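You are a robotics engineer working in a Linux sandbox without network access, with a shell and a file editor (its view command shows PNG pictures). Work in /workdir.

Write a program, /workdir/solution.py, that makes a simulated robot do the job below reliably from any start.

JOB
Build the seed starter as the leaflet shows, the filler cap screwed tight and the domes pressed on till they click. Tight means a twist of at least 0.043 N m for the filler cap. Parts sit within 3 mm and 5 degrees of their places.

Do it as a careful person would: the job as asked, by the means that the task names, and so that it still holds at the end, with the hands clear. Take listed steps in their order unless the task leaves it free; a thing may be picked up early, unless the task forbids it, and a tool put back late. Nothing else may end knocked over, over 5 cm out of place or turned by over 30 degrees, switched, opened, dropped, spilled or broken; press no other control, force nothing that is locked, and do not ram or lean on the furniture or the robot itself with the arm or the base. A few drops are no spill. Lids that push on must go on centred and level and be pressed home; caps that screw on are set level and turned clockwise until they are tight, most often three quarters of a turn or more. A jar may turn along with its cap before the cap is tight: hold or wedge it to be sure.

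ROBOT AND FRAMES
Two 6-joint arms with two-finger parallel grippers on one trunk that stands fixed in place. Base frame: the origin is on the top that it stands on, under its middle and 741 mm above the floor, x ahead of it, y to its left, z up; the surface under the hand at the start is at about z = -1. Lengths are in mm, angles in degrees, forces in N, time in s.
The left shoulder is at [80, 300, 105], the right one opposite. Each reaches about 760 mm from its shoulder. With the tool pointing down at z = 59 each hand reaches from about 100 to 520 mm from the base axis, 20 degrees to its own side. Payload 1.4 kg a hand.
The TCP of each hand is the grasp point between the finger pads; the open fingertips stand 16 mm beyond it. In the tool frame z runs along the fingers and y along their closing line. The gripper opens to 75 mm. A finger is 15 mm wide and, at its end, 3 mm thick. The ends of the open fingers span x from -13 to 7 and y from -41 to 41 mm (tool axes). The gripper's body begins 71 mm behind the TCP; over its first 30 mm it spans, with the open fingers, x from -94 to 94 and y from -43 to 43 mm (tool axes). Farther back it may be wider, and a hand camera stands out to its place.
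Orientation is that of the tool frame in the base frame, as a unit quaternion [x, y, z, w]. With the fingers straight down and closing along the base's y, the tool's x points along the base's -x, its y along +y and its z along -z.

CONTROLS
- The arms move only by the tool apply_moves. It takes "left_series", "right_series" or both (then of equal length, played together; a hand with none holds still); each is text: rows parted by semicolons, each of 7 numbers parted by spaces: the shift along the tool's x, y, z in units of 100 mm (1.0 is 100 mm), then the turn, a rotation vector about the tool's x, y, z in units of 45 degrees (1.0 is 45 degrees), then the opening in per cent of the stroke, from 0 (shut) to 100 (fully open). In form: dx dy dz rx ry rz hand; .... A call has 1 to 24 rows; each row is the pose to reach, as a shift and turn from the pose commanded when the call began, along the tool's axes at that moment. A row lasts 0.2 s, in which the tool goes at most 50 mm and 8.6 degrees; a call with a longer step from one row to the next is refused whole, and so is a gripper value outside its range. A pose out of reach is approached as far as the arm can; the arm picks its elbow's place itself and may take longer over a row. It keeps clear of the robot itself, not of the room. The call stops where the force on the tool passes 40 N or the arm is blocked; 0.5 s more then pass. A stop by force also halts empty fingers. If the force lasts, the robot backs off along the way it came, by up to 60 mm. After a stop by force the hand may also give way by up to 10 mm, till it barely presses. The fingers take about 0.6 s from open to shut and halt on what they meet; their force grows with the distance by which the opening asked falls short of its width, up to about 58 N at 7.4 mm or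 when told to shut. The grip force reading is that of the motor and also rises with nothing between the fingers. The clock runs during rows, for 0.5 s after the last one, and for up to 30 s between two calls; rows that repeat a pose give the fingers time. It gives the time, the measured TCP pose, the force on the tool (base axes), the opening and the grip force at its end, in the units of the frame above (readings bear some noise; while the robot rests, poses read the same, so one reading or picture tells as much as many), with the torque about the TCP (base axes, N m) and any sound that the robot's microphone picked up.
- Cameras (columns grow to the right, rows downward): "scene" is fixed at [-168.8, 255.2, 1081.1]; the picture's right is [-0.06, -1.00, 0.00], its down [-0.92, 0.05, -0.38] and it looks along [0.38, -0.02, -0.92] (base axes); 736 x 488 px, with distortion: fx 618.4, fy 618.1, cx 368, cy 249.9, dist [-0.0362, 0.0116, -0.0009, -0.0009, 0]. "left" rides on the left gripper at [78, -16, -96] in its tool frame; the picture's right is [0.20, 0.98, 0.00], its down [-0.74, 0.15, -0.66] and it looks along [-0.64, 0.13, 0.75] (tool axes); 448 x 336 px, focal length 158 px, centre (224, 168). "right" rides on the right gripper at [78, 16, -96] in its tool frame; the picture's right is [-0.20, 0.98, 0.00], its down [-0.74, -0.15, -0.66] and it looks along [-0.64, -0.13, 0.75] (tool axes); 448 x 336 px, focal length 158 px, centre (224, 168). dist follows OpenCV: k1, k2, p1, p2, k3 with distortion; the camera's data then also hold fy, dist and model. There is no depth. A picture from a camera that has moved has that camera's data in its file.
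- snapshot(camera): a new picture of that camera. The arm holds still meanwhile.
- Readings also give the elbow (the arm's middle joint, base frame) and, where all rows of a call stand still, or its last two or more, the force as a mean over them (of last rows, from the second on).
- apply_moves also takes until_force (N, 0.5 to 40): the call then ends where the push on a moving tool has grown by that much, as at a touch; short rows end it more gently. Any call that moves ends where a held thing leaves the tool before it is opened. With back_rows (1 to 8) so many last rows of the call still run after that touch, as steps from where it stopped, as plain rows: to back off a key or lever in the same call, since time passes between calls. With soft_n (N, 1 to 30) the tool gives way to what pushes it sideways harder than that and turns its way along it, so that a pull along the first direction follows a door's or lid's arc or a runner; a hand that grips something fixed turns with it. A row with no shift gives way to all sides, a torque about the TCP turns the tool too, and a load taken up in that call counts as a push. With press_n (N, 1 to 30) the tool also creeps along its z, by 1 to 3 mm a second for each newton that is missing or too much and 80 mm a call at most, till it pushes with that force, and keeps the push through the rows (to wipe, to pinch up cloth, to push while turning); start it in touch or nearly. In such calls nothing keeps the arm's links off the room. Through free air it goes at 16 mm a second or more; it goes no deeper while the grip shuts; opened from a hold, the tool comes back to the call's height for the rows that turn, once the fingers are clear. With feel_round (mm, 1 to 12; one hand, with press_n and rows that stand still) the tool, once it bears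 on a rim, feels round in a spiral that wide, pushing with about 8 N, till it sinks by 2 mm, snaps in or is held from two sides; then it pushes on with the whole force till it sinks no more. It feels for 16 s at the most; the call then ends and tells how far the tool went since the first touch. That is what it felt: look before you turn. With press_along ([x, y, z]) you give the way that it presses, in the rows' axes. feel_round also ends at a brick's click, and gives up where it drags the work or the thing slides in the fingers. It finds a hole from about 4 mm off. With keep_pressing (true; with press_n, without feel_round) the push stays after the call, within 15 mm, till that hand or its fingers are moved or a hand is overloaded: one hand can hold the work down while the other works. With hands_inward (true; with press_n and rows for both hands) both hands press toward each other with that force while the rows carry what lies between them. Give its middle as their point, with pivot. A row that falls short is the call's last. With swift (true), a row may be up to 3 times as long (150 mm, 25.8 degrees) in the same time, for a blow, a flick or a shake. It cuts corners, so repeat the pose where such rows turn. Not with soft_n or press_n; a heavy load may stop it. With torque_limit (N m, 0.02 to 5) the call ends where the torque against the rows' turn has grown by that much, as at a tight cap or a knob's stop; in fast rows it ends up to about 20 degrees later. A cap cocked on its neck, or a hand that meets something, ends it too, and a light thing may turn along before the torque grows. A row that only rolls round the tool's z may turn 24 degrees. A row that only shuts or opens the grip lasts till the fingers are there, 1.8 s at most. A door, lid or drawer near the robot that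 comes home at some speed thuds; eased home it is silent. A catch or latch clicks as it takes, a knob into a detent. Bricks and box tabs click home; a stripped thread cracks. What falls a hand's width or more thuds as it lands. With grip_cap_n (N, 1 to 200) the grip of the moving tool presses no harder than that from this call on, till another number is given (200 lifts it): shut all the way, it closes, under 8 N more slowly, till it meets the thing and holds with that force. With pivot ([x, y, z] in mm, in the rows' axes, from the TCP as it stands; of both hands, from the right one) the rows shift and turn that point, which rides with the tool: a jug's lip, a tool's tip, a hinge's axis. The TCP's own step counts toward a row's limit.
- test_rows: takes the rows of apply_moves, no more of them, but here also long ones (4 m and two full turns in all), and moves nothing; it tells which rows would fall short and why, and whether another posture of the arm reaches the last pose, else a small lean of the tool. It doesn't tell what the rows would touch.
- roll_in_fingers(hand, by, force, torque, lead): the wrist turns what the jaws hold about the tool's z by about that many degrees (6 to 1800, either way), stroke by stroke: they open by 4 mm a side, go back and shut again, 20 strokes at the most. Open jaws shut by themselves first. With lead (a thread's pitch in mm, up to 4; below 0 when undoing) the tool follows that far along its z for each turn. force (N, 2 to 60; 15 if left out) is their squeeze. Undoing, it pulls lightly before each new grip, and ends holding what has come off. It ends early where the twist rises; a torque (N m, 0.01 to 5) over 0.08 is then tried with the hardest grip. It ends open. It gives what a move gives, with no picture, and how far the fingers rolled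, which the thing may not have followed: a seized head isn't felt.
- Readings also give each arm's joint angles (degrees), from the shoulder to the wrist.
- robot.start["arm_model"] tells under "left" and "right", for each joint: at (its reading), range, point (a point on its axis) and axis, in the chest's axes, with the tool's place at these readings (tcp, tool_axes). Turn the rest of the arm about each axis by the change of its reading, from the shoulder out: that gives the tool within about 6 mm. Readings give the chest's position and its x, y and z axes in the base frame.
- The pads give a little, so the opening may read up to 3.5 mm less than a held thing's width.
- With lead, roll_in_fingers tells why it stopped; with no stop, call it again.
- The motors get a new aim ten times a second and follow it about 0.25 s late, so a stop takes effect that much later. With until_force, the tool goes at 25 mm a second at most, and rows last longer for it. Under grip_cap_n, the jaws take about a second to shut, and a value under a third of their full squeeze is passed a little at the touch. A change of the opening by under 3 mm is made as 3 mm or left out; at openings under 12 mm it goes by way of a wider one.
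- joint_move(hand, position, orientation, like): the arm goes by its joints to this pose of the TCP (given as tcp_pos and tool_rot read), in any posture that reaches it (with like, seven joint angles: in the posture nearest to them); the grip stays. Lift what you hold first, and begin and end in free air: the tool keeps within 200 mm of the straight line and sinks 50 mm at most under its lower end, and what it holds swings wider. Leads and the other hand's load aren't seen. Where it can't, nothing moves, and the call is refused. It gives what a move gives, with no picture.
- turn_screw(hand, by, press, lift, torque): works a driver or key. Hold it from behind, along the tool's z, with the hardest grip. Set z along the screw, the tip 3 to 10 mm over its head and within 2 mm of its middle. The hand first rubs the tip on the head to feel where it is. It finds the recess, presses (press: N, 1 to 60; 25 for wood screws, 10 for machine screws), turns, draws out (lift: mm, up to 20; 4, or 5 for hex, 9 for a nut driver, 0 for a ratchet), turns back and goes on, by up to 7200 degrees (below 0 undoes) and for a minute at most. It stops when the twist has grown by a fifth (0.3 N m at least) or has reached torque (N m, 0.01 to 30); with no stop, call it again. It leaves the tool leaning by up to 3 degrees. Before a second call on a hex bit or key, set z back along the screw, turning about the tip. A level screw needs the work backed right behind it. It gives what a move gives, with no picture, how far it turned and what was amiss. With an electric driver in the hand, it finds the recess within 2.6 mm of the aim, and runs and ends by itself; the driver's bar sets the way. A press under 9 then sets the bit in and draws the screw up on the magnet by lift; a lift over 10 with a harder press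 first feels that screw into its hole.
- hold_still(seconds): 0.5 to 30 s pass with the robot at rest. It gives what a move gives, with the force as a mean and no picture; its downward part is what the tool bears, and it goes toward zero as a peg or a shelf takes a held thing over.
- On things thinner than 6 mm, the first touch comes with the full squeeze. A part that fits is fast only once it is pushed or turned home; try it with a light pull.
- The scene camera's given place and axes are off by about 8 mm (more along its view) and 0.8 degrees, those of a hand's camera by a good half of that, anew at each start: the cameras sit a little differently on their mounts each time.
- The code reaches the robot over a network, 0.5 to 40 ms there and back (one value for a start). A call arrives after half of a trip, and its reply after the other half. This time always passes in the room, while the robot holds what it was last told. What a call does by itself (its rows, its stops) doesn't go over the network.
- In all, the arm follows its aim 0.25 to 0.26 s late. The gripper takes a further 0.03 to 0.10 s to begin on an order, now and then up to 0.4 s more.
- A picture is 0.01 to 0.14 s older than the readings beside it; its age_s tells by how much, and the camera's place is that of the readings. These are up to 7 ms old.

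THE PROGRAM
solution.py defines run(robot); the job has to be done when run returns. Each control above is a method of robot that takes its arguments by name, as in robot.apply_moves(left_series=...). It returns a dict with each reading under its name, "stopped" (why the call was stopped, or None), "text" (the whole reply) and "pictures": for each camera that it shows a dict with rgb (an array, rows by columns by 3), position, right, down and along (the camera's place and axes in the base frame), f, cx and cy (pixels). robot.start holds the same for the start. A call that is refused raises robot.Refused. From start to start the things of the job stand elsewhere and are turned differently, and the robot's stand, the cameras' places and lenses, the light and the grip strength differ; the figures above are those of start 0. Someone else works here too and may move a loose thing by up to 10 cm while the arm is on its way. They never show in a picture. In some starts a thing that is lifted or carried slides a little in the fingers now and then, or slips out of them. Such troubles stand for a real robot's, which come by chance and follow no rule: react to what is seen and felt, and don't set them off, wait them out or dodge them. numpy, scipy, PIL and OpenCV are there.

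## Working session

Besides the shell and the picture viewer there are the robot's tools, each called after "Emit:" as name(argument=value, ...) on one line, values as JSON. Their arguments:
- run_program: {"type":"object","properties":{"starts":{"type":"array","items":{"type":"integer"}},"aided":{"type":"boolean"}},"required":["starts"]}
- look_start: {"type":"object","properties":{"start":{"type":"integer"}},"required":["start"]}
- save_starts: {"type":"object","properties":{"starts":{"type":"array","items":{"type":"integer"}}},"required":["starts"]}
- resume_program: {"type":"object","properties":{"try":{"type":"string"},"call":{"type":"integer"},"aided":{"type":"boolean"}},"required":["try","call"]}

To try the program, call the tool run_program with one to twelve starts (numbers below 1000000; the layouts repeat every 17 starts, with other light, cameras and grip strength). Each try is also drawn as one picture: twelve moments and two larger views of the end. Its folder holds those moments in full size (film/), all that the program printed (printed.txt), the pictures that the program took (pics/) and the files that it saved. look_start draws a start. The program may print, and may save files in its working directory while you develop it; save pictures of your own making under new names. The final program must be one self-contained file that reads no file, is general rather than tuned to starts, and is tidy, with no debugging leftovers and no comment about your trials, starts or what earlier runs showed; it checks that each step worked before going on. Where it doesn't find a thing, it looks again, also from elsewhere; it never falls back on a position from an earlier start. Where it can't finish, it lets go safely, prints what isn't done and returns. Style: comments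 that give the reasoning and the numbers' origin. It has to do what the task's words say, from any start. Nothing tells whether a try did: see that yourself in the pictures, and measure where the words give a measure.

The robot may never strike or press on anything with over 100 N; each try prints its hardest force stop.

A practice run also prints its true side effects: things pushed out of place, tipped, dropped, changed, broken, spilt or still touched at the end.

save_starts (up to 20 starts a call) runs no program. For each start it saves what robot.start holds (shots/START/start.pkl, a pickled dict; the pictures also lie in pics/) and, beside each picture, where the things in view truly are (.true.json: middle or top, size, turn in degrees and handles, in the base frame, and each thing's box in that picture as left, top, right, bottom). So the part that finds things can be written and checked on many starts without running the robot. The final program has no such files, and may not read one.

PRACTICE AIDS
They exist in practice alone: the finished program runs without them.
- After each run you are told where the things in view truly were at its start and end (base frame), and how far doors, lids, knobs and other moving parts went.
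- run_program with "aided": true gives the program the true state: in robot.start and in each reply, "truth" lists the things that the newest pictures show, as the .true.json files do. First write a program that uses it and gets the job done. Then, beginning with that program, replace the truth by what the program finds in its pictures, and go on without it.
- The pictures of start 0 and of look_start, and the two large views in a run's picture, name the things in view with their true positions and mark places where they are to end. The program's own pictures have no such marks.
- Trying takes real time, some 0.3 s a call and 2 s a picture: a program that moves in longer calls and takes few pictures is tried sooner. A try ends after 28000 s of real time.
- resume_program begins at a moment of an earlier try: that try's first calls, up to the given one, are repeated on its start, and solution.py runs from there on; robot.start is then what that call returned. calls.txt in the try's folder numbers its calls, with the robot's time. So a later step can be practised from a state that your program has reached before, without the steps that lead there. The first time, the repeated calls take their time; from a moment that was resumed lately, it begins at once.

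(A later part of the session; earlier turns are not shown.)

```bash
cd /workdir && cat src/d_see.py
```

```text
# ---------------------------------------------------------------- pictures

COLOUR_BINS = (48, 48, 10)


def colour_bins(rgb):
    """Histogram cell of each colour: two hue axes and a coarse brightness, as the exposure varies."""
    r, g, b = np.moveaxis(np.asarray(rgb, np.float32), -1, 0)
    total = r + g + b + 24
    cell = [((r - g) / total + 0.35) / 0.02, ((b - (r + g) / 2) / total + 0.5) / 0.022, np.log2(total / 24) / 0.5]
    return np.ravel_multi_index([c.astype(int) for c in cell], COLOUR_BINS, mode="clip")


class View:
    """One hand camera picture, ready for finding edges and colours in it."""

    def __init__(self, picture):
        self.rgb = np.ascontiguousarray(picture["rgb"], np.uint8)
        self.f = picture["f"]
        self.centre = np.array([picture["cx"], picture["cy"]]) - 0.5
        self.size = np.array(self.rgb.shape[1::-1])
        # Hue counts for more than brightness, so that shadows make weaker edges than parts do.
        ycc = cv2.cvtColor(self.rgb.astype(np.float32), cv2.COLOR_RGB2YCrCb) * np.float32([1, 1.5, 1.5])
        self.image = cv2.GaussianBlur(ycc, (0, 0), 0.6)
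        self.colours = colour_bins(cv2.GaussianBlur(self.rgb, (0, 0), 0.8))
        self.camera = self.hidden = self._edge_maps = None
        self._likeness = {}

    def likeness(self, palette):
        if palette not in self._likeness:
            self._likeness[palette] = palette.likeness(self.colours)
        return self._likeness[palette]

    def project(self, points):
        """Pixels and depths of world points."""
        Q = (points - self.camera[:3, 3]) @ self.camera[:3, :3]
        return Q[..., :2] / np.maximum(Q[..., 2:], 1e-3) * self.f + self.centre, Q[..., 2]

    def rays(self, pixels):
        return np.c_[(pixels - self.centre) / self.f, np.ones(len(pixels))] @ self.camera[:3, :3].T

    def index(self, pixels):
        cell = np.clip(pixels + 0.5, 0, self.size - 1).astype(int)
        return cell[..., 1], cell[..., 0]

    def shows(self, points):
        pixels, depth = self.project(points)
        return (depth > 15) & ~self.hidden[self.index(pixels)]

    def across(self, edges):
        """For edge points: the pixel, the direction across the edge (outward on a
        silhouette), the pixels moved that way per mm of each axis, and a weight."""
        pixels, depth = self.project(edges[:, 0])
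        along = (self.project(edges[:, 0] + 0.1 * edges[:, 1])[0] - pixels) * 10
        normal = unit(np.c_[along[:, 1], -along[:, 0]])
        slope = np.c_[normal * self.f, -(normal * (pixels - self.centre)).sum(1)] / depth[:, None]
        slope = slope @ self.camera[:3, :3].T
        side = np.where((slope * edges[:, 2]).sum(1) < 0, -1, 1)[:, None]
        return pixels, normal * side, slope * side, np.minimum(norm(along) * SPACING / 3, 1)

    def steps(self, pixels, normal, reach):
        """Where the picture changes across each edge point: offsets in pixels and strengths of 0 to 1."""
        s = np.arange(-reach - 1, reach + 1.1, 0.5)
        profile = 0
        for k in (-1, 0, 1):
            at = (pixels + k * normal[:, ::-1] * (-1, 1))[:, None] + s[:, None] * normal[:, None]
            profile = profile + cv2.remap(self.image, at.astype(np.float32), None, cv2.INTER_CUBIC,
                                          borderMode=cv2.BORDER_REPLICATE) / 3
        change = norm(profile[:, 2:] - profile[:, :-2])
        a, b, c = change[:, :-2], change[:, 1:-1], change[:, 2:]
        peak = (b > a) & (b >= c)
        offsets = s[2:-2] + 0.25 * (a - c) / np.minimum(a - 2 * b + c, -1e-6) * peak
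        # A step counts less if it is as faint as the grain, or the halo of a stronger one beside it.
        return offsets, peak * b * b / (b * b + 16) * b / (maximum_filter1d(b, 11, axis=1) + 1e-6)

    def edge_maps(self):
        """Edge strength for eight directions, sharp and blurred, less its mean in the surroundings."""
        if self._edge_maps is None:
            gx, gy = cv2.Sobel(self.image, cv2.CV_32F, 1, 0) / 8, cv2.Sobel(self.image, cv2.CV_32F, 0, 1) / 8
            slopes = [norm(gx * np.cos(a) + gy * np.sin(a)).astype(np.float32) for a in np.arange(8) * np.pi / 8]
            strong = [np.maximum(slopes[k] - 1.5 * slopes[(k + 4) % 8], 0) for k in range(8)]
            strong = [g / (g + 5) for g in strong]
            self._edge_maps = np.array([[gain * (cv2.GaussianBlur(g, (0, 0), blur) - 0.7 * cv2.GaussianBlur(g, (0, 0), 5))
                                         for g in strong] for blur, gain in ((0.7, 1.5), (2, 2.5))])
        return self._edge_maps


def nearest_step(offsets, strengths, expected, width):
    """The step that best agrees with the expected offset, and how well."""
    merit = strengths * np.exp(-0.5 * ((offsets - expected[:, None]) / np.reshape(width, (-1, 1))) ** 2)
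    best = np.arange(len(merit)), merit.argmax(1)
    return offsets[best], merit[best]


class Palette:
    """A part's colours under this start's light, learnt from the pictures."""

    def __init__(self, rough):
        guess = np.zeros(COLOUR_BINS)
        guess.flat[colour_bins(rough)] = 30
        self.guess = gaussian_filter(guess, (2.2, 2.5, 1.3))
        self.own = np.zeros(COLOUR_BINS)
        self.other = np.zeros(COLOUR_BINS)

    @staticmethod
    def count(cells):
        return np.bincount(cells.ravel(), minlength=np.prod(COLOUR_BINS)).reshape(COLOUR_BINS).astype(float)

    def likeness(self, colours):
        """For each pixel, from 0 to 1, how much likelier its colour is on the part than off it."""
        own = self.guess + gaussian_filter(self.own, (0.7, 0.7, 0.8))
        other = gaussian_filter(self.other + self.count(colours[::6, ::6]), (0.7, 0.7, 0.8))
        own, other = own / own.sum(), other / other.sum()
        return (own / (own + 2 * other + 1e-5)).astype(np.float32).ravel()[colours]


# ---------------------------------------------------------------- what is where

def spread(shift, twist, pivot=(0, 0, 0), axes=np.eye(3)):
    """Covariance of a pose that may be off by shift (mm) and by twist (degrees) about the pivot."""
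    lever = np.eye(6)
    lever[:3, 3:] = np.cross(np.eye(3), pivot)
    root = lever @ np.kron(np.eye(2), axes) * np.r_[shift * np.ones(3), np.radians(twist) * np.ones(3)]
    return root @ root.T


class Part:
    """A rigid thing, placed in the axes of what carries it: another part, the hand or (None) the room."""

    def __init__(self, name, kind, palette, parent, place, slot):
        self.name, self.kind, self.palette = name, kind, palette
        self.solids = SHAPES[kind]
        self.box = np.array([np.min([s.box[0] for s in self.solids], 0), np.max([s.box[1] for s in self.solids], 0)])
        points = np.vstack([s.edges[:, 0] for s in self.solids])
        self.points = points[np.unique((points // 9).astype(int), axis=0, return_index=True)[1]]
        self.parent, self.place = parent, place
        self.slot = slice(slot, slot + 6)
        self.lost = False
        # From the last picture: how many of its edge points should show, and
        # the shares of them and of its area that look right.
        self.shown = self.edge_match = self.colour_match = 0.0

    @property
    def seen(self):
        return self.shown >= 10 and self.edge_match > 0.45 and self.colour_match > 0.35

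    def chain(self):
        """The part and those that carry it."""
        return [self] + (self.parent.chain() if isinstance(self.parent, Part) else [])

    @property
    def in_hand(self):
        return self.chain()[-1].parent == HAND


HAND = "hand"
NUDGE = spread((5, 5, 0.01), (0.01, 0.01, 2))  # what a careless touch does to a standing thing
# Places in the estimate: the camera on its mount; five rows of joint errors
# (zero, flex under the motor's torque, play, sag under the arm's weight, and a
# rest that fades as the arm moves on); the stand's height and lean; the scale.
CAMERA, JOINT_ERRORS, STAND, SCALE = slice(0, 6), slice(6, 36), slice(36, 42), 42
FADING = slice(30, 36)


class World:
    """One Kalman estimate of the arm's errors and of every part's pose.

    The world's z = 0 is the board's top. Each picture is matched with the
    edges that the shapes should show in it, the fingers' included, so the
    camera, the fingers and the parts all come out in the same axes.
    """

    def __init__(self, arm):
        self.arm = arm
        self.random = np.random.default_rng(0)
        self.board = Part("board", "board", Palette((130, 90, 55)), None, pose(), SCALE + 1)
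        self.parts = {"board": self.board}
        palettes = {}
        for name, kind, colour, spot in PACKING:
            self.parts[name] = Part(name, kind, palettes.setdefault(colour, Palette(colour)), self.board,
                                    pose(np.array(spot[:3]) * USUAL_SCALE, rz(spot[3])), SCALE + 1 + 6 * len(self.parts))
        big = np.array([1, 1, 1, 0, 0, 0.0])
        wrist = 1 - big
        self.errors = np.r_[np.zeros(12), -0.04 * big - 0.5 * wrist, -0.12, 0, 0, -0.04 * np.ones(3), np.zeros(18), USUAL_SCALE]
        sigma = np.r_[4, 4, 4, np.radians([0.6] * 3), 0.01, 1.5, 1.5, 2.5, 2.5, 4, 0.03 * big + 0.25 * wrist,
                      0.07, 0.01, 0.01, 0.07 * np.ones(3), 0.03 * big + 0.3 * wrist, 0.07 * big + 0.12 * wrist,
                      0.01, 0.01, 8, np.radians([0.6, 0.6, 0.001]), 0.04]
        self.errors[STAND][2] = -6  # the board is 9 mm thick and the table a little below the base
        self.fading = sigma[FADING] ** 2
        self.doubt = np.diag(np.r_[sigma ** 2, np.ones(6 * len(self.parts))])
        self.moved = np.zeros(len(self.doubt))  # tentative changes, not yet weighed against the doubt
        for part in self.parts.values():
            self.put(part, part.parent, part.place, spread((1, 1, 0.1), (0.1, 0.1, 0.7)))
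        self.put(self.parts["mast"], self.board, self.parts["mast"].place, spread((1, 1, 0.1), 2))
        self.last_q = arm.q.copy()
        self.view = None

    @property
    def scale(self):
        return self.errors[SCALE]

    def error_terms(self, q, lead):
        """What the five rows of joint errors are multiplied by, with the aims leading by lead."""
        weight = self.arm.gravity(q)
        motor = STIFFNESS * lead - weight
        return np.array([np.ones(6), motor, np.tanh(motor / [0.3, 0.3, 0.3, 0.1, 0.1, 0.1]), weight, np.ones(6)])

    def joint_error(self, q, lead):
        return (self.errors[JOINT_ERRORS].reshape(5, 6) * self.error_terms(q, lead)).sum(0)

    def joints(self):
        """The true joint angles."""
        return self.arm.q + self.joint_error(self.arm.q, self.arm.aim - self.arm.q)

    def stand(self):
        foot = pose(self.arm.points[0])
        return nudged(foot, self.errors[STAND]) @ inv(foot)

    def tool(self):
        return self.stand() @ self.arm.tool(self.joints())

    def where(self, part):
        if part is None:
            return pose()
        return self.tool() if part == HAND else self.where(part.parent) @ part.place

    def spot(self, part, point):
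        """The pose of a point of a part's shape."""
        return self.where(part) @ pose(np.array(point) * self.scale)

    def put(self, part, parent, place, doubt):
        """Take a part to be at this place of a (new) parent, forgetting what was known of it."""
        part.parent, part.place, part.lost = parent, place, False
        self.doubt[part.slot] = self.doubt[:, part.slot] = self.moved[part.slot] = 0
        self.doubt[part.slot, part.slot] = doubt

    def loosen(self, part, doubt):
        self.doubt[part.slot, part.slot] += doubt

    def shift(self, d):
        grown = 1 + d[SCALE] / self.scale
        self.errors += d[:SCALE + 1]
        self.moved += d
        for part in self.parts.values():
            if isinstance(part.parent, Part):
                part.place = pose(part.place[:3, 3] * grown, part.place[:3, :3])
            part.place = nudged(part.place, d[part.slot])

    def layout(self):
        """The pose of each part whose place is known."""
        poses = {None: pose(), HAND: self.tool()}
        for part in sorted(self.parts.values(), key=lambda p: len(p.chain())):
            if not part.lost and part.parent in poses:
                poses[part] = poses[part.parent] @ part.place
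        return {part: T for part, T in poses.items() if isinstance(part, Part)}

    # ---- what a picture should show

    def aim_view(self):
        """Set the picture's camera pose, and mask the gripper and the picture's rim."""
        view, tool = self.view, self.tool()
        view.camera = tool @ nudged(MOUNT, self.errors[CAMERA])
        mask = np.ones(view.size[::-1], np.uint8)
        mask[2:-2, 2:-2] = 0
        for hull in finger_hulls(self.arm.gap) + [lattice((-90, -48, -150), (10, 48, -65), 200)]:
            cv2.fillConvexPoly(mask, cv2.convexHull(view.project(carry(tool, hull))[0].round().astype(np.int32)), 1)
        view.hidden = cv2.dilate(mask, np.ones((5, 5), np.uint8)) > 0

    def hits(self, rays, layout):
        """For each part, how far along each ray from the camera it is met."""
        eye = self.view.camera[:3, 3]
        found = np.full((max(len(layout), 1), len(rays)), np.inf)
        for k, (part, T) in enumerate(layout.items()):
            e, d = carry(inv(T), eye) / self.scale, rays @ T[:3, :3] / self.scale
            middle, reach = part.box.mean(0) - e, norm(part.box[1] - part.box[0]) / 2
            near = norm(np.cross(unit(d), middle)) < reach
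            if near.any():
                found[k, near] = np.min([s.first_hit(e, d[near]) for s in part.solids], 0)
        return found

    def outline(self, part, T):
        eye = carry(inv(T), self.view.camera[:3, 3]) / self.scale
        edges = np.concatenate([s.outline(eye) for s in part.solids])
        if part.kind == "dome":  # smooth: only its silhouette makes an edge
            edges = edges[norm(edges[:, 2]) > 0]
        edges = edges @ T[:3, :3].T
        edges[:, 0] = edges[:, 0] * self.scale + T[:3, 3]
        return edges

    def finger_edges(self):
        tool = self.tool()
        edges = finger_outline(self.arm.gap) @ tool[:3, :3].T
        edges[:, 0] += tool[:3, 3]
        return edges

    def unhidden(self, points, layout):
        rays = points - self.view.camera[:3, 3]
        return (1 - self.hits(rays, layout).min(0)) * norm(rays) < 0.7

    def expected_edges(self, layout):
        """All edge points that should show, and the number of the part that each is on."""
        edges = [self.outline(part, T) for part, T in layout.items()]
        owner = np.repeat(np.arange(len(edges)), [len(e) for e in edges])
        edges = np.concatenate(edges)
        keep = np.flatnonzero(self.view.shows(edges[:, 0]))
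        keep = keep[self.unhidden(edges[keep, 0], layout)]
        fingers = self.finger_edges()
        fingers = fingers[self.unhidden(fingers[:, 0], layout)]
        return np.vstack([edges[keep], fingers]), np.r_[owner[keep], np.full(len(fingers), len(layout))]

    def leverage(self, part):
        """How a part (or the hand) seems to shift and turn before the camera with each number of the estimate."""
        origin = self.where(part)[:3, 3]

        def about(point, R=np.eye(3)):
            return np.block([[R, np.cross(R.T, origin - point).T], [0 * R, R]])

        tool, stand = self.tool(), self.stand()
        H = np.zeros((6, len(self.doubt)))
        H[:, CAMERA] = -about(self.view.camera[:3, 3], tool[:3, :3])
        if part == HAND:
            return H
        if not part.in_hand:
            per_joint = -about(tool[:3, 3], stand[:3, :3]) @ self.arm.jacobian(self.joints())
            H[:, JOINT_ERRORS] = np.tile(per_joint, 5) * self.error_terms(self.arm.q, self.arm.aim - self.arm.q).ravel()
            H[:, STAND] = -about(carry(stand, self.arm.points[0]))
        T = tool if part.in_hand else pose()
        for link in part.chain()[::-1]:
            H[:, link.slot] = about(carry(T, link.place[:3, 3]), T[:3, :3])
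            H[:3, SCALE] += isinstance(link.parent, Part) * T[:3, :3] @ link.place[:3, 3] / self.scale
            T = T @ link.place
        return H

    def sensitivity(self, points, slope, owner, layout):
        """How many pixels each edge point moves across its edge with each number of the estimate."""
        J = np.zeros((len(points), len(self.doubt)))
        for k, (part, T) in enumerate([*layout.items(), (HAND, self.tool())]):
            rows = owner == k
            if rows.any():
                arms = points[rows] - T[:3, 3]
                J[rows] = np.c_[slope[rows], np.cross(arms, slope[rows])] @ self.leverage(part)
                J[rows, SCALE] += (part != HAND) * (slope[rows] * arms).sum(1) / self.scale
        return J

    def believe(self, part, T):
        """Change the estimate, as little as it takes, so that the part shows where T shows now."""
        seen = inv(self.view.camera) @ T
        for _ in range(3):
            H = self.leverage(part)
            miss = offset(self.view.camera @ seen, self.where(part))
            self.shift(self.doubt @ H.T @ np.linalg.solve(H @ self.doubt @ H.T + spread(0.1, 0.05), miss))
            self.aim_view()

    # ---- learning from a picture

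    def snap(self):
        """Take a picture; what may have changed since the last one becomes less certain."""
        picture = self.arm.robot.snapshot(camera="left")["pictures"]["left"]
        self.view = View(picture)
        keep = 0.9 * np.exp(-np.abs(self.arm.q - self.last_q).max() / 15)
        self.last_q = self.arm.q.copy()
        self.errors[FADING] *= keep
        self.doubt[FADING] *= keep
        self.doubt[:, FADING] *= keep
        self.doubt[FADING, FADING] += np.diag(self.fading * (1 - keep ** 2))
        self.doubt[CAMERA, CAMERA] += spread(0.03, 0.01)
        for part in self.parts.values():
            self.loosen(part, spread((0.15, 0.03, 0.15), (0.1, 0.3, 0.1), -part.place[:3, 3]) if part.parent == HAND
                        else spread((0.15, 0.15, 0.02), (0.01, 0.01, 0.05)))
        self.aim_view()

    def match_colours(self, layout):
        """Rate how much of each part's area has its colour; returns the pixels' colours and owners."""
        view = self.view
        pixels = np.argwhere(~view.hidden[1::3, 1::3])[:, ::-1] * 3 + 1
        depth = self.hits(view.rays(pixels), layout)
        owner = np.where(np.isfinite(depth.min(0)), depth.argmin(0), -1)
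        for k, part in enumerate(layout):
            area = pixels[owner == k]
            part.colour_match = view.likeness(part.palette)[view.index(area)].mean() if len(area) else 0.0
        return view.colours[view.index(pixels)], owner

    def absorb(self, widths=(2.0, 1.0), trust_colours=True):
        """Fit the estimate to the picture's edges, looking for them in ever narrower bands."""
        view = self.view
        units = np.sqrt(np.diag(self.doubt))
        prior = np.linalg.inv(self.doubt / np.outer(units, units))
        self.match_colours(self.layout())
        for width in widths:
            layout = self.layout()
            edges, owner = self.expected_edges(layout)
            pixels, normal, slope, weight = view.across(edges)
            offsets, strengths = view.steps(pixels, normal, int(2 * width + 2.5))
            J = self.sensitivity(edges[:, 0], slope, owner, layout) * units
            shown = np.bincount(owner, weight, len(layout) + 1)
            # A part that is not where it was must not drag the rest along.
            usable = np.array([p.colour_match > 0.25 or p is self.board or not trust_colours for p in layout] + [True])
            d = np.zeros(len(units))
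            for narrowing in (1, 1, 0.85, 0.7, 0.7):
                found, merit = nearest_step(offsets, strengths, J @ d, width * narrowing)
                match = np.bincount(owner, merit * weight, len(shown)) / (shown + 1e-6)
                # Errors along one part's edges go together, so many points tell little more than a few dozen.
                trust = usable * np.clip((match - 0.25) / 0.25, 0, 1) / (0.25 * width ** 2 * (1 + shown / 40))
                weighted = J.T * (merit * weight * trust[owner])
                information = prior + weighted @ J
                d = np.linalg.solve(information, weighted @ found - prior @ (self.moved / units))
            self.shift(d * units)
            self.aim_view()
        self.doubt = np.linalg.inv(information) * np.outer(units, units)
        self.doubt = (self.doubt + self.doubt.T) / 2
        self.moved[:] = 0
        merit = nearest_step(offsets, strengths, J @ d, 1.0)[1]
        match = np.bincount(owner, merit * weight, len(shown)) / (shown + 1e-6)
        for part in self.parts.values():
            part.shown = 0.0
        for k, part in enumerate(layout):
            part.shown, part.edge_match = shown[k], match[k]
        self.learn_colours(trust_colours)
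        return (match[:-1] @ shown[:-1]) / (shown[:-1].sum() + 1e-6)

    def learn_colours(self, trust_colours):
        layout = self.layout()
        colours, owner = self.match_colours(layout)
        for palette in {part.palette for part in layout}:
            mine = [(k, p) for k, p in enumerate(layout) if p.palette is palette]
            sure = [k for k, p in mine if p.shown > 12 and p.edge_match > 0.6
                    and (p.colour_match > 0.35 or not trust_colours or not palette.own.any())]
            palette.own += palette.count(colours[np.isin(owner, sure)])
            if sure:
                palette.other += palette.count(colours[~np.isin(owner, [k for k, _ in mine])])

    # ---- searching a picture

    def best_fit(self, edges, owner, likeness, origin, doubt, tries, blurs):
        """The shift and turn about origin, within the doubt, that lays edge points best on the picture's
        edges, with their owners' colours inside. Random draws are bred on ever sharper maps.
        Returns a score of up to about 1.5, and that shift and turn."""
        view = self.view
        _, normal, _, weight = view.across(edges)
        direction = np.round(np.arctan2(normal[:, 1], normal[:, 0]) * 8 / np.pi).astype(int) % 8
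        rim = norm(edges[:, 2]) > 0
        values, vectors = np.linalg.eigh(doubt)
        root = vectors * np.sqrt(np.maximum(values, 0))
        maps = {b: np.array([cv2.GaussianBlur(m, (0, 0), b) for m in likeness]) for b in set(blurs)}

        def score(draws, blur):
            d = draws @ root.T
            turns = Rotation.from_rotvec(d[:, 3:]).as_matrix().transpose(0, 2, 1)
            at = view.project((edges[:, 0] - origin) @ turns + (origin + d[:, None, :3]))[0]
            inside, outside = (maps[blur][(owner, *view.index(at + s * (1 + blur) * normal))] for s in (-1, 1))
            fit = view.edge_maps()[(int(blur > 1), direction, *view.index(at))] * min(1, 2 / blur)
            fit = fit + np.where(rim, inside - 0.7 * outside, 0.25 * (inside + outside))
            counted = weight * ~view.hidden[view.index(at)]
            return (fit * counted).sum(1) / (0.8 * counted.sum(1) + 0.2 * weight.sum()) - 0.002 * (draws ** 2).sum(1)

        draws = self.random.normal(size=(tries, 6))
        draws[0] = 0
        for k, blur in enumerate(blurs):
            scores = np.concatenate([score(some, blur) for some in np.array_split(draws, len(draws) // 200 + 1)])
            best = draws[np.argsort(-scores)[:12]]
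            a, b, c = best[self.random.integers(len(best), size=(3, 108))]
            draws = np.vstack([best, a + 0.8 * (b - c) * self.random.random((108, 1))
                               + self.random.normal(size=(108, 6)) * self.random.random((108, 1)) * 0.3 * 0.8 ** k])
        return scores.max(), root @ best[0]

    def search(self, group, T, doubt, tries=150, blurs=(3, 2, 2, 1, 1, 1)):
        """The pose near T, within the doubt (world axes), at which the first part of the group,
        and the others with it, best fit the picture. Returns the score and the pose."""
        view, layout = self.view, self.layout()
        back = inv(self.where(group[0]))
        layout.update({part: T @ back @ self.where(part) for part in group})
        edges = [self.outline(part, layout[part]) for part in group]
        owner = np.repeat(np.arange(len(group)), [len(e) for e in edges])
        edges = np.concatenate(edges)
        pixels, depth = view.project(edges[:, 0])
        keep = np.flatnonzero((depth > 15) & (np.abs(pixels - view.centre) < view.centre + 20).all(1))
        keep = keep[::len(keep) // (250 * min(len(group), 4)) + 1]
        keep = keep[self.unhidden(edges[keep, 0], layout)]
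        if len(keep) < 8:
            return 0.0, T
        likeness = [view.likeness(part.palette) for part in group]
        score, d = self.best_fit(edges[keep], owner[keep], likeness, T[:3, 3], doubt, tries, blurs)
        return score, nudged(T, d)

    def find_fingers(self):
        """Place the camera roughly on its mount, by where the dark fingers show."""
        view, tool = self.view, self.tool()
        view.hidden = np.zeros_like(view.hidden)
        dark = 1 / (1 + (view.image[..., 0] / 70) ** 4)
        edges = self.finger_edges()
        d = self.best_fit(edges, np.zeros(len(edges), int), [dark], tool[:3, 3], spread(5, 0.5), 1500,
                          (4, 3, 2, 2, 2, 1, 1, 1, 1))[1]
        self.errors[CAMERA] = offset(inv(nudged(tool, d)) @ view.camera, MOUNT)
        self.aim_view()

    def family(self, part):
        """The part and all that it carries."""
        return [p for p in self.layout() if part in p.chain()]

    def realign(self, part, jump):
        """Line a part up with the picture, coarse to fine. Beyond its usual doubt,
        it may have jumped (a covariance in its carrier's axes)."""
        group = [p for p in self.family(part) if p is not self.board]
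        start = T = self.where(group[0])
        H = self.leverage(group[0])
        usual = 2 * H @ self.doubt @ H.T
        doubt = usual + H[:, part.slot] @ jump @ H[:, part.slot].T
        reach = min(100, norm(part.box[1] - part.box[0]) / 2)
        blur = np.sqrt(np.trace(doubt[:3, :3]) + reach ** 2 * np.trace(doubt[3:, 3:]))
        score = 0
        for wide, tries, blurs in ((15, 1500, (12, 12, 8, 8, 5, 3, 2)), (4, 300, (5, 3, 3, 2, 2, 1, 1)),
                                   (1.5, 150, (3, 2, 2, 1, 1, 1))):
            if blur > wide:
                score, T = self.search(group, T, doubt, tries, blurs)
                doubt, blur = doubt * (wide / blur) ** 2, wide
        if score > 0.45 and score > self.search(group, start, doubt, 1, (1,))[0] + 0.06:
            d = offset(T, start)
            if d @ np.linalg.solve(usual + spread(0.3, 0.3), d) > 12:
                self.loosen(part, jump)
            self.believe(group[0], T)

    def look(self, *watched, first=False):
        """Take a picture and bring the estimate up to date, allowing that the watched parts
        have been pushed and that the held one has slid. Returns the share of edges that fit."""
        self.snap()
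        if first:
            self.find_fingers()
        self.realign(self.board, NUDGE)
        for part in self.layout():
            if part.parent == HAND:
                self.realign(part, spread((4, 0.3, 4), (2, 8, 2), -part.place[:3, 3]))
            elif part in watched:
                self.realign(part, NUDGE if part.parent is self.board else spread(1.5, 2))
        return self.absorb((3, 2, 1.4, 1), trust_colours=False) if first else self.absorb()
```

```bash
cd /workdir && cat src/f_hand.py ex/e9.py src/z_dev.py mk.sh
```

```text
# ---------------------------------------------------------------- taking and setting

ANY_WAY = range(-180, 180, 15)
FINGERTIP = 16.3  # mm beyond the TCP
STANDOFF = 40.0  # the hand comes and goes along its fingers, over this distance

# How each kind of part is held: its width there, the squeeze (N), and the ways
# to take it, best first, as (spot for the fingertips, headings, tilts).
GRIPS = {
    "pump": (12.8, 25, [((0, 0, 38), ANY_WAY, (0, 10, 20))]),
    "deck": (24, 45, [((x, 0, 7), (0, 180), (0, -8, 8)) for x in (5, -57)]),
    "cap": (35, 12, [((0, 0, 3), ANY_WAY, (0,))]),
    "basket": (50.2, 12, [((0, 0, 42), ANY_WAY, (0, 10, 20))]),
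    "pellet": (28.4, 5, [((0, 0, 44), ANY_WAY, (10, 20, 0, 30))]),
    "dome": (48.8, 10, [((0, 0, 5), ANY_WAY, (0, 10, 20))]),
    "mast": (19.4, 40, [((0, 0, 120), (0, 180), (30, 38, 22, 45))]),
    "lamp": (28.6, 50, [((0, 37.7, 5), (0, 180), (30, 36, 42, 0, 12))]),
}


def backed(T, mm=STANDOFF):
    return T @ pose(-mm * Z)


class Handler(Mover):
    """Chooses grips, takes parts and sets them down."""

    def comfort(self, T, opening, part, rise=15):
        """How well the hand can work on a part in this pose and up to rise mm above it: -inf if not at all."""
        points = hand_points(opening)
        clear = self.clearance([T, raised(T, 8), backed(T)], points, self.world.family(part))
        # The camera's middle has to stay 95 mm from the axis of the arm's foot.
        foot = min(norm(carry(at, MOUNT[:3, 3])[:2] - self.arm.points[0, :2]) for at in (T, backed(T))) - 95
        if clear.min() < 0.5 or foot < 0 or (q := self.solve(T)) is None:
            return -np.inf
        room = min(self.room(q), self.room(self.solve(raised(T, rise), q)))
        if self.room(q) < 2 or room < -3:
            return -np.inf
        return min(clear[1:].min(), 9) + 0.5 * min(room, 12) + 0.3 * min(foot, 20) - 0.02 * abs(q[5])

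    def best_turn(self, part, seat, rise, grip, known):
        """Of the turns that leave a part looking the same in its seat, the handiest: its comfort and the seat so turned."""
        options = []
        for angle in range(0, 360, SYMMETRY[part.kind] or 15):
            turned = seat @ pose(R=rz(angle))
            key = tuple((turned @ grip).round(2).ravel())
            if key not in known:
                known[key] = self.comfort(turned @ grip, GRIPS[part.kind][0] * self.world.scale + 8, part, rise)
            options.append((known[key], turned))
        return max(options, key=lambda option: option[0])

    def best_grip(self, part, source, seat, rise=15):
        """The grip (the tool in the part's axes) that best takes a part from the source to the seat, and its merit."""
        width, _, ways = GRIPS[part.kind]
        best, known = (-np.inf, None), {}
        for i, (spot, headings, tilts) in enumerate(ways):
            for k, tilt in enumerate(tilts):
                for heading in headings:
                    grip = hand_pose(np.array(spot) * self.world.scale + FINGERTIP * Z, heading, tilt)
                    merit = self.comfort(source @ grip, width * self.world.scale + 14, part) - 3 * i - k
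                    if merit > -np.inf:
                        merit += self.best_turn(part, seat, rise, grip, known)[0]
                    if merit > best[0]:
                        best = merit, grip
        return best

    def take(self, part, grip, rise):
        """Grip a part, lift it by rise mm and make sure that it is in the hand."""
        world = self.world
        width, squeeze, _ = GRIPS[part.kind]
        self.arm.opening = width * world.scale + 14
        self.travel(backed(world.where(part) @ grip))
        world.look(part)
        self.glide(backed(world.where(part) @ grip, 20))
        world.look(part)
        self.settle(backed(world.where(part) @ grip, 20), across=2, height=3, degrees=2, tries=2)
        self.glide(world.where(part) @ grip, free=False)
        self.settle(world.where(part) @ grip, across=1.2, height=1.2, tries=3)
        place = inv(world.tool()) @ world.where(part)
        self.fingers(0, grip_cap_n=squeeze)
        # The closing fingers centre the part between them.
        place[1, 3] -= carry(place, grip[:3, 3])[1]
        world.put(part, HAND, place, spread((1.5, 0.3, 0.7), (0.7, 1.5, 1.5), -place[:3, 3]))
        self.glide(raised(world.tool(), rise), free=False)
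        world.look()

    def dip(self, mm, point):
        """Lower a point of the tool by the shoulder alone. The other joints stay stuck, so the aim is kept."""
        q = self.world.joints()
        slope = self.arm.jacobian(q, point)[2, 1]
        self.follow([q - SHOULDER * t * mm / slope for t in eased(4)], free=False)

    def hover(self, goal, point, play, degrees):
        """Settle 3 mm short of a tool pose, on the arc along which a dip reaches it."""
        arc = self.arm.jacobian(self.world.joints())[:, 1]
        return self.settle(nudged(goal, 3 * arc / arc[2]), point, play, 1.5, degrees, tries=10)

    def let_go(self, parent):
        world, part = self.world, self.held
        self.relax()
        world.put(part, parent, inv(world.where(parent)) @ world.where(part), spread(1.5, 2))
        self.fingers(self.arm.gap + 9)
        self.glide(backed(world.tool()), free=False)
def survey(m):
    w=m.world
    m.arm.retake(m.arm.solve(pose((380,292,135),DOWN)))
    m.follow([m.reach(pose((250,340,160),DOWN))])
    w.put(w.board,None,pose((345,375,0),rz(-90)),spread((25,50,.01),(.01,.01,5)))
    w.look(first=True)
    for p,h,t in [((0,-100,140),70,0),((130,-90,125),10,20),((190,-90,110),-70,0),((40,-90,120),-90,0),((-130,-110,115),-30,15),((-200,-110,105),50,0)]:
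        m.travel(w.where(w.board)@hand_pose(p,h,t),30); w.look()
def rel(m,tag,part,parent,spot):
    w=m.world; T=inv(w.spot(parent,spot))@w.where(part); say(tag,part.name,T[:3,3]/w.scale,'tilt',float(tilt_of(T)),'yaw',float(yaw_of(T)),'F',m.arm.force,'gap',m.arm.gap,m.arm.reply['left_grasp_force'])
def trial(m,name,parent,mouth,rise,dip,deep=0,play=.5,deg=1.2):
    w=m.world; part=w.parts[name]; parent=w.parts[parent]; tank=w.parts['tank']
    merit,grip=m.best_grip(part,w.where(part),w.spot(parent,mouth),5); say(name,merit,m.solve(w.where(part)@grip))
    m.take(part,grip,rise); say('in hand',d6(offset(inv(part.place),grip)),m.arm.gap)
    seat=inv(w.where(parent))@m.best_turn(part,w.spot(parent,mouth),5,inv(part.place),{})[1]
    at=lambda h: raised(w.where(parent)@seat,h)@inv(part.place)
    m.travel(at(20)); w.look(tank)
    m.glide(at(5)); w.look()
    m.hover(at(0),tip(m,part),play,deg); w.look(); m.hover(at(0),tip(m,part),play,deg)
    m.dip(3+dip,tip(m,part)); rel(m,'dip',part,parent,mouth)
    if deep:
        m.glide(at(-deep),free=False); rel(m,'deep',part,parent,mouth)
    w.look(tank); rel(m,'seen',part,parent,mouth)
    return part,parent,mouth
def done(m,part,parent,mouth):
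    m.let_go(parent); m.world.look(m.world.parts['tank'],part); rel(m,'end',part,parent,mouth)
def tip(m,part): return carry(part.place,LAMP_SLEEVE*m.world.scale*(part.kind=='lamp'))
def pin(m,name,spot): p=m.world.parts[name]; m.world.put(p,p.parent,pose(np.array(spot)*m.world.scale),spread((.6,.6,.2),(.1,.1,.3)))
def run(robot):
    m=Handler(robot); w=m.world; survey(m)
    if w.where(w.board)[1,3]<380:
      done(m,*trial(m,'deck','tank',(0,0,75),25,12,0,.6,.5)); pin(m,'deck',(0,0,67.2))
      a=trial(m,'cap','deck',(NECK_X,0,32.2),25,12)
      for k in range(3):
        m.arm.read(robot.roll_in_fingers(hand='left',by=300,force=8,torque=0.06,lead=3)); m.arm.aim=m.arm.q; m.arm.aim_known=False; m.arm.opening=m.arm.gap
        rel(m,'roll',*a)
        if not k: w.put(a[0],a[1],pose(np.array((NECK_X,0,22))*w.scale),spread((1,1,3),2))
        w.look(w.parts['tank'],a[0]); rel(m,'seen',*a)
      m.glide(backed(w.tool()))
    else:
      a=trial(m,'mast','tank',SOCKET,50,8,0,.4,.8)
      for k in range(4):
        m.glide(raised(w.tool(),-20),free=False); rel(m,'down',*a)
      for f in (10,20): m.push(-f*Z,tip(m,a[0])); rel(m,f'push {f}',*a)
      done(m,*a)
      lamp=w.parts['lamp']; mid=w.spot(w.board,(-238,-70,0))@pose((0,50,0),rz(-10))
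      merit,grip=m.best_grip(lamp,w.where(lamp),mid); say(merit,grip[:3,3])
      m.take(lamp,grip,30); m.travel(raised(mid,25)@inv(lamp.place)); w.look(); m.glide(raised(mid,-2)@inv(lamp.place),free=False); done(m,lamp,w.board,(-238,-20,0))
      w.put(lamp,w.board,pose((*lamp.place[:2,3],0),rz(yaw_of(lamp.place))),spread((2,2,.1),(.1,.1,1)))
      a=trial(m,'lamp','mast',(0,-37.7,200),30,8,26,.4,.8)
      for f in (10,20): m.push(-f*Z,tip(m,a[0])); rel(m,f'push {f}',*a)
      done(m,*a)


# ---- development only
import pickle, time, traceback
np.set_printoptions(precision=1, suppress=True, linewidth=200)
LOG = []
NOTES = []
def note(*a):
    NOTES.append(f"[{len(LOG)}] " + " ".join(f"{x:.2f}" if isinstance(x, float) else str(x) for x in a))
def say(*a):
    note(*a); print(NOTES[-1])
def d6(d): return np.r_[d[:3], np.degrees(d[3:])]
class Recorder:
    def __init__(s, r):
        s.r = r; s.start = r.start; s.Refused = r.Refused
    def __getattr__(s, name):
        def call(**kw):
            o = getattr(s.r, name)(**kw)
            LOG.append(dict(name=name, kw=kw, o=o))
            extra = {k: v for k, v in o.items() if not k.startswith(('left_', 'right_', 'chest', 'left joints', 'right joints')) and k not in ('text', 'truth', 'pictures', 'clock', 'taken') and v is not None}
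            if extra and name != 'test_rows': note('EXTRA', name, extra)
            return o
        return call
_look = World.look
def _dev_look(w, *a, **k):
    aim = w.arm.aim.copy()
    m = _look(w, *a, **k)
    lay = w.layout(); e, o = w.expected_edges(lay); parts = list(lay)
    n = sum(x['name'] == 'snapshot' for x in LOG)
    LOG[-1].update(aim=aim, px=w.view.project(e[:, 0])[0].astype('f4'), camera=w.view.camera, scale=w.scale, tool=w.tool(), hidden=np.packbits(w.view.hidden),
                   state=np.array([0 if not p.seen else 2 if p.in_hand else 1 for p in parts] + [3])[o].astype('u1'), poses={p.name: T for p, T in lay.items()})
    bad = [f'{p.name}:{p.shown:.0f}/{p.edge_match:.2f}/{p.colour_match:.2f}' for p in parts[1:] if p.shown >= 20 and (not p.seen or p.in_hand)]
    note(f'look#{n}', float(m), *bad)
    return m
World.look = _dev_look
_settle = Mover.settle
def _dev_settle(m, goal, point=(0, 0, 0), *a, **k):
    n = len(LOG); f = lambda: d6(offset(goal @ pose(point), m.world.tool() @ pose(point))); d0 = f()
    ok = _settle(m, goal, point, *a, **k)
    note('settle', ok, len(LOG) - n, d0, '->', f())
    return ok
Mover.settle = _dev_settle
_run = run
def run(robot):
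    t = time.time()
    try: _run(Recorder(robot))
    except Exception: say(traceback.format_exc()[-900:])
    finally:
        print(len(LOG), 'calls', sum(x['name'] == 'snapshot' for x in LOG), 'pics', round(time.time() - t), 's', 'cpu', round(time.process_time()))
        if type(robot).__name__ != 'Offline':
            pickle.dump((robot.start, LOG), open('log.pkl', 'wb')); open('notes.txt', 'w').write('\n'.join(NOTES) + '\n')
#!/bin/bash
# mk.sh files... : dev build
cd /workdir; for f in "$@" src/z_dev.py; do cat $f; echo; echo; done > solution.py; python -m py_compile solution.py
```

```bash
cd /workdir && cat runs/015_start4/notes.txt | cut -c1-420; echo; cat runs/015_start1/notes.txt | cut -c1-300
```

```text
[3] look#1 0.84 pump:75/0.77/0.26 deck:432/0.91/0.27 lamp:138/0.80/0.28 dome 2:37/0.88/0.33 dome 3:29/0.90/0.32
[5] look#2 0.82
[7] look#3 0.80 mast:41/0.83/0.22
[9] look#4 0.83
[11] look#5 0.80
[13] look#6 0.79
[15] look#7 0.82
[15] deck 38.68 [ -5.3  -4.  132.2  52.7  90.  -11.6]
[17] look#8 0.82
[19] look#9 0.82
[19] settle True 0 [-0.5 -0.1 -0.2  0.1  0.2 -0.2] -> [-0.5 -0.1 -0.2  0.1  0.2 -0.2]
[20] settle True 0 [ 0.4  0.5 -0.5  0.2  0.1 -0.1] -> [ 0.4  0.5 -0.5  0.2  0.1 -0.1]
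[23] look#10 0.80 deck:545/0.81/0.79
[23] in hand [-0.1 -0.2  0.5 -0.2 -0.1 -0. ] 22.10
[25] look#11 0.72 deck:545/0.77/0.83 mast:99/0.08/0.49
[27] look#12 0.74 deck:544/0.78/0.83 mast:102/0.07/0.43
[37] settle False 10 [-0.2  1.2  1.1  0.  -0.6  0.2] -> [ 2.2 -0.5  1.5 -0.6 -0.9  0.5]
[38] look#13 0.72 deck:544/0.78/0.84 mast:104/0.08/0.49
[46] settle True 8 [ 1.5 -0.5  1.3 -0.6 -0.7  0.4] -> [ 0.2  0.5  0.   0.2 -0.1  0.2]
[47] dip deck [ 0.8 -1.6 -6.2] tilt 1.44 yaw -0.20 F [-2.4  0.   3.2] gap 22.10 41.00
[48] look#14 0.76 deck:548/0.82/0.84 mast:100/0.09/0.45
[48] seen deck [ 0.6 -1.1 -6.5] tilt 0.73 yaw -0.19 F [-2.4  0.   3.2] gap 22.10 41.00
[52] look#15 0.78 mast:125/0.16/0.42
[52] end deck [ 0.5 -1.1 -6.2] tilt 0.69 yaw -0.15 F [-7.3  0.8 -3.3] gap 31.10 0.10
[52] cap 39.47 [-38.6  30.8  89.6  60.3  90.3  15.3]
[54] look#16 0.79
[56] look#17 0.79
[56] settle True 0 [ 0.2  0.8 -3.   0.1  0.1 -0. ] -> [ 0.2  0.8 -3.   0.1  0.1 -0. ]
[60] settle True 3 [-0.2  0.1 -1.5 -0.1  0.3  0. ] -> [-0.4  0.2 -0.7 -0.2  0.5  0.2]
[63] look#18 0.81 cap:41/0.92/0.98
[63] in hand [ 1.5 -0.7  0.7  3.9  4.6 -0.2] 34.00
[65] look#19 0.82 cap:42/0.88/0.98
[67] look#20 0.83 cap:42/0.90/0.99
[77] settle True 10 [-1.6 -0.4 -3.6  0.1  0.1 -0.3] -> [ 0.3  0.3  0.  -0.3 -0.7  0.2]
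[78] look#21 0.84 cap:42/0.93/0.99
[79] settle True 1 [ 0.7 -0.1  0.5 -0.3 -0.7  0.1] -> [ 0.1  0.2  1.3 -0.3 -0.7  0.1]
[80] dip cap [ 0.3  0.4 -8.2] tilt 1.88 yaw -60.11 F [-3.9  2.5  3.9] gap 34.00 14.10
[81] look#22 0.85 cap:41/0.94/0.97
[81] seen cap [ 0.6  0.7 -8.6] tilt 4.61 yaw -59.84 F [-3.9  2.5  3.9] gap 34.00 14.10
[82] EXTRA roll_in_fingers {'fingers rolled': 104.0, 'strokes': 5}
[82] roll cap [  1.4   9.  -20.9] tilt 9.89 yaw -172.99 F [ 4.7 -1.5  2.6] gap 75.00 0.00
[83] look#23 0.81
[83] seen cap [ 1.4  0.1 -9.6] tilt 4.13 yaw 0.04 F [ 4.7 -1.5  2.6] gap 75.00 0.00
[84] EXTRA roll_in_fingers {'fingers rolled': 3.0, 'strokes': 3}
[84] roll cap [ 1.4  0.1 -9.6] tilt 4.13 yaw 0.04 F [ 0.3 -0.2  3.5] gap 74.50 0.00
[85] look#24 0.83
[85] seen cap [ 1.5  0.1 -9.7] tilt 4.18 yaw 0.04 F [ 0.3 -0.2  3.5] gap 74.50 0.00
[86] EXTRA roll_in_fingers {'fingers rolled': 3.0, 'strokes': 3}
[86] roll cap [ 1.5  0.1 -9.7] tilt 4.18 yaw 0.04 F [ 0.  -0.3  1.5] gap 74.60 0.20
[87] look#25 0.82
[87] seen cap [ 1.6  0.2 -9.8] tilt 4.25 yaw 0.05 F [ 0.  -0.3  1.5] gap 74.60 0.20

[3] look#1 0.85 pump:91/0.79/0.24 deck:423/0.92/0.32 mast:140/0.91/0.28 lamp:145/0.79/0.24
[5] look#2 0.82
[7] look#3 0.84
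[9] look#4 0.86
[11] look#5 0.81
[13] look#6 0.81
[15] look#7 0.87
[15] mast 40.81 [-48.2  30.3  65.7  63.1  69.8 -41.6]
[17] look#8 0.81
[19] look#9 0.82
[19] settle True 0 [ 1.1  0.2  1.   0.1 -0.2  1.3] -> [ 1.1  0.2  1.   0.1 -0.2  1.3]
[20] settle True 0 [-0.1 -0.5  0.4  0.3 -0.2 -0.2] -> [-0.1 -0.5  0.4  0.3 -0.2 -0.2]
[23] look#10 0.86 mast:146/0.85/0.66
[23] in hand [ 0.   9.1 -5.8  1.   0.8 -1.8] 18.50
[25] look#11 0.84 mast:159/0.84/0.43
[27] look#12 0.85 mast:162/0.84/0.50
[37] settle False 10 [ 4.4  1.5 -2.7  0.5 -1.8 -0.5] -> [ 0.3  1.5  3.6  0.9 -1.6 -0.8]
[38] look#13 0.85 mast:161/0.84/0.54
[48] settle False 10 [ 4.4  1.7 -2.7  0.7 -3.5 -1.1] -> [-14.7  -4.4 -11.   -2.1   2.9   0.4]
[49] dip mast [-4.2 18.  13.4] tilt 3.99 yaw -0.49 F [-3.  -0.9  8.5] gap 18.30 35.60
[50] look#14 0.82 mast:181/0.77/0.52
[50] seen mast [-5.1  0.8  6.4] tilt 5.93 yaw -0.75 F [-3.  -0.9  8.5] gap 18.30 35.60
[51] down mast [-7.3  9.2  5.8] tilt 4.23 yaw -0.51 F [ 3.7 -0.7  6.4] gap 18.50 35.50
[52] down mast [-9.2 15.5  5.4] tilt 4.66 yaw 0.03 F [2.4 0.2 6.3] gap 18.50 35.60
[53] down mast [-12.2  22.4   5.8] tilt 7.00 yaw 0.36 F [ 2.1 -0.7  5.7] gap 18.50 35.80
[54] down mast [-14.8  28.    7.1] tilt 9.72 yaw 0.68 F [ 2.7 -0.4  6.1] gap 18.50 35.90
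[55] push 10 mast [-14.8  32.6   4.8] tilt 9.72 yaw 1.01 F [-0.9 -1.5 13.2] gap 18.50 35.40
[56] push 20 mast [-13.5  35.1  -4. ] tilt 8.67 yaw 1.26 F [ 0.5 -0.9 21.6] gap 18.50 35.90
[58] EXTRA apply_moves {'heard': 'thud'}
[60] look#15 0.22 mast:199/0.22/0.40
[60] end mast [-8.9 39.3  4.4] tilt 9.34 yaw 0.76 F [ 0.7 -1.  -2. ] gap 27.40 0.00
[60] Traceback (most recent call last):
  File "solution.py", line 1411, in run
    try: _run(Recorder(robot))
         ~~~~^^^^^^^^^^^^^^^^^
  File "solution.py", line 1358, in run
    merit,grip=m.best_grip(lamp,w.where(lamp),mid); say(merit,grip[:3,3])
                                                              ~~~~^^^^^^
TypeError: 'NoneType' object is not subscriptable
```

```bash
cd /workdir && cat ov.py lg.py dev.py t.py mont.py; ls runs/015_start1 runs/015_start1/film
```

```text
"""ov.py RUN n n n [-z scale] [-c x0,y0,x1,y1] [-raw] [-k cols]: overlays of looks"""
import sys,glob,pickle,cv2,numpy as np
from mont import mont
def load(run): return pickle.load(open(glob.glob(f'runs/{run}*/log.pkl' if '_' not in run else f'runs/{run}/log.pkl')[0],'rb'))
if __name__=='__main__':
    a=sys.argv[1:]
    def opt(k,d):
        if k in a: i=a.index(k); v=a[i+1]; del a[i:i+2]; return v
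        return d
    z=float(opt('-z',1)); c=list(map(int,opt('-c','0,0,448,336').split(','))); raw='-raw' in a and not a.remove('-raw')
    cols=int(opt('-k',max(1,int(1400/((c[2]-c[0])*z)))))
    V=[x for x in load(a[0])[1] if x['name']=='snapshot']; ims=[]; ns=[]
    for n in a[1:]: ns+=list(range(int(n.split('-')[0]),int(n.split('-')[-1])+1))
    ns=[n for n in ns if n<=len(V)]
    for n in ns:
        x=V[n-1]; im=list(x['o']['pictures'].values())[0]['rgb'][::-1,::-1,::-1][c[1]:c[3],c[0]:c[2]]
        im=cv2.resize(np.ascontiguousarray(im),None,fx=z,fy=z,interpolation=cv2.INTER_CUBIC)
        im=np.clip(255*(im/255.)**0.8,0,255).astype('u1')
        if 'px' in x and not raw:
            for p,s in zip((np.array([447,335])-x['px']-c[:2]+.5)*z-.5,x['state']):
                if abs(p).max()<3000: cv2.circle(im,tuple(np.round(p).astype(int).tolist()),int(z>=3),[(0,0,255),(0,255,0),(255,0,255),(255,255,0)][s],-1)
        ims.append(im)
    mont(ims,min(cols,len(ims)),'v/a.png',1,ns)
import sys,numpy as np
from ov import load
np.set_printoptions(precision=1,suppress=True,linewidth=200)
L=load(sys.argv[1])[1]
for i in range(int(sys.argv[2]),min(len(L),int(sys.argv[3]))+1):
    x=L[i-1]; o=x['o']
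    if 'left_tcp_pos' in o: print(i,x['name'][:5],o['clock'],o['left_tcp_pos'],np.array(o['left_joint angles'])[[0,1,3,4,5,6]],'F',o['left_force'],o['left_moment'],o['left_finger_gap'],o['left_grasp_force'],o['stopped'] or '')
    else: print(i,x['name'])
"""offline helpers"""
import glob,pickle,types,sys,cv2,numpy as np
from mont import mont
np.set_printoptions(precision=2,suppress=True,linewidth=170)
def lib(pat='src/[a-y]_*.py'):
    src='\n\n'.join(open(f).read() for f in sorted(glob.glob(pat)))
    open('/tmp/lib_solution.py','w').write(src)
    sys.path.insert(0,'/tmp'); import lib_solution; return lib_solution
class Fake:
    Refused=Exception
    def __init__(s,start): s.start=start; s.next=None
    def snapshot(s,camera): return s.next
def overlay(S,w,scale=2,crop=None):
    v=w.view; im=cv2.resize(v.rgb[:,:,::-1],None,fx=scale,fy=scale,interpolation=cv2.INTER_CUBIC)
    lay=w.layout(); e,o=w.expected_edges(lay); px=v.project(e[:,0])[0]
    parts=list(lay)
    for p,k in zip(px,o):
        c=(255,255,0) if k==len(parts) else (0,0,255) if not parts[k].seen else (255,0,255) if parts[k].in_hand else (0,255,0)
        x,y=np.round((p+.5)*scale-.5).astype(int)
        if 0<=x<im.shape[1] and 0<=y<im.shape[0]: im[y,x]=c
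    im=np.ascontiguousarray(im[::-1,::-1])
    if crop: im=np.ascontiguousarray(im[crop[1]*scale:crop[3]*scale,crop[0]*scale:crop[2]*scale])
    return im
def report(w):
    return ' '.join(f"{n.split()[0][:4]}{n[-1] if n[-1].isdigit() else ''}:{p.shown:.0f}/{p.edge_match:.2f}/{p.colour_match:.2f}" for n,p in w.parts.items() if p.shown>0)
def zoom(S,w,point,half=40,scale=5,draw=True):
    v=w.view; c=np.round(v.project(np.array(point,float))[0]).astype(int)
    pad=cv2.copyMakeBorder(v.rgb[:,:,::-1],400,400,400,400,cv2.BORDER_CONSTANT)
    c=np.clip(c,-100,500)
    im=cv2.resize(pad[400+c[1]-half:400+c[1]+half,400+c[0]-half:400+c[0]+half],None,fx=scale,fy=scale,interpolation=cv2.INTER_CUBIC)
    im=np.clip(255*(im/255.)**0.75,0,255).astype('u1')
    if draw:
        lay=w.layout(); e,o=w.expected_edges(lay); parts=list(lay)
        for p,k in zip((v.project(e[:,0])[0]-c+half+.5)*scale-.5,o):
            col=(255,255,0) if k==len(parts) else (255,0,255) if parts[k].in_hand else (0,255,0)
            if abs(p).max()<3000: cv2.circle(im,tuple(np.round(p).astype(int).tolist()),1,col,-1)
    return np.ascontiguousarray(im[::-1,::-1])
from dev import *
from ov import load
S=lib('src/[a-d]_*.py')
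for run in ('013_start4','014_start4'):
    start,L=load(run)
    r=Fake(start); a=S.Arm(r); w=S.World(a); out=[]
    w.put(w.board,None,S.pose((345,375,0),S.rz(-90)),S.spread((25,50,.01),(.01,.01,5)))
    for x in L:
        if x['name']!='snapshot': a.read(x['o']); continue
        a.aim=x['aim']; r.next=x['o']; w.look(first=not out); out.append(f'{w.scale*250:.1f}+-{np.sqrt(w.doubt[42,42])*250:.1f}')
        if len(out)==9: break
    print(run,*out,w.errors[7:12],w.errors[:3],-w.errors[38])
lay=np.load('layouts.npy')
for s in (0,1,3,4,5,6,8,13):
    L=pickle.load(open(f'runs/010_start{s}/log.pkl','rb'))
    r=Fake(L[0]); a=S.Arm(r); w=S.World(a); w.put(w.board,None,S.pose((345,375,0),S.rz(-90)),S.spread((25,50,.01),(.01,.01,5))); ms=[]
    for k in range(1,5):
        aim,rep,snap=L[k]; a.read(rep); a.aim=aim; r.next=snap; ms.append(w.look(first=k==1))
    print(s,np.array(ms),round(w.scale*250-lay[s,4]*240,1),round(np.sqrt(w.doubt[42,42])*250,1),round(-w.errors[38]-lay[s,2],1))
import sys,os,cv2,numpy as np
if os.path.exists("v/a.png"): os.remove("v/a.png")
def mont(ims,cols,out,scale=1,labels=None):
    ims=[cv2.imread(i) if isinstance(i,str) else i for i in ims]
    ims=[cv2.resize(i,None,fx=scale,fy=scale,interpolation=cv2.INTER_CUBIC if scale>1 else cv2.INTER_AREA) if scale!=1 else i.copy() for i in ims]
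    h=max(i.shape[0] for i in ims); w=max(i.shape[1] for i in ims)
    rows=-(-len(ims)//cols); M=np.zeros((rows*h,cols*w,3),np.uint8)
    for k,i in enumerate(ims):
        if labels is not None: cv2.putText(i,str(labels[k]),(3,14),0,0.5,(0,0,0),3); cv2.putText(i,str(labels[k]),(3,14),0,0.5,(0,255,255),1)
        M[k//cols*h:k//cols*h+i.shape[0],k%cols*w:k%cols*w+i.shape[1]]=i
    cv2.imwrite(out,M)
if __name__=='__main__':
    mont(sys.argv[4:],int(sys.argv[2]),sys.argv[1],float(sys.argv[3]),[a.split('/')[-1][:-4] for a in sys.argv[4:]])
runs/015_start1:
calls.txt
film
film.png
log.pkl
notes.txt
pics
printed.txt
solution.py

runs/015_start1/film:
00_0s.png
01_8s.png
02_27s.png
03_32s.png
04_46s.png
05_52s.png
06_64s.png
07_69s.png
08_80s.png
09_87s.png
10_100s.png
11_100s.png
```

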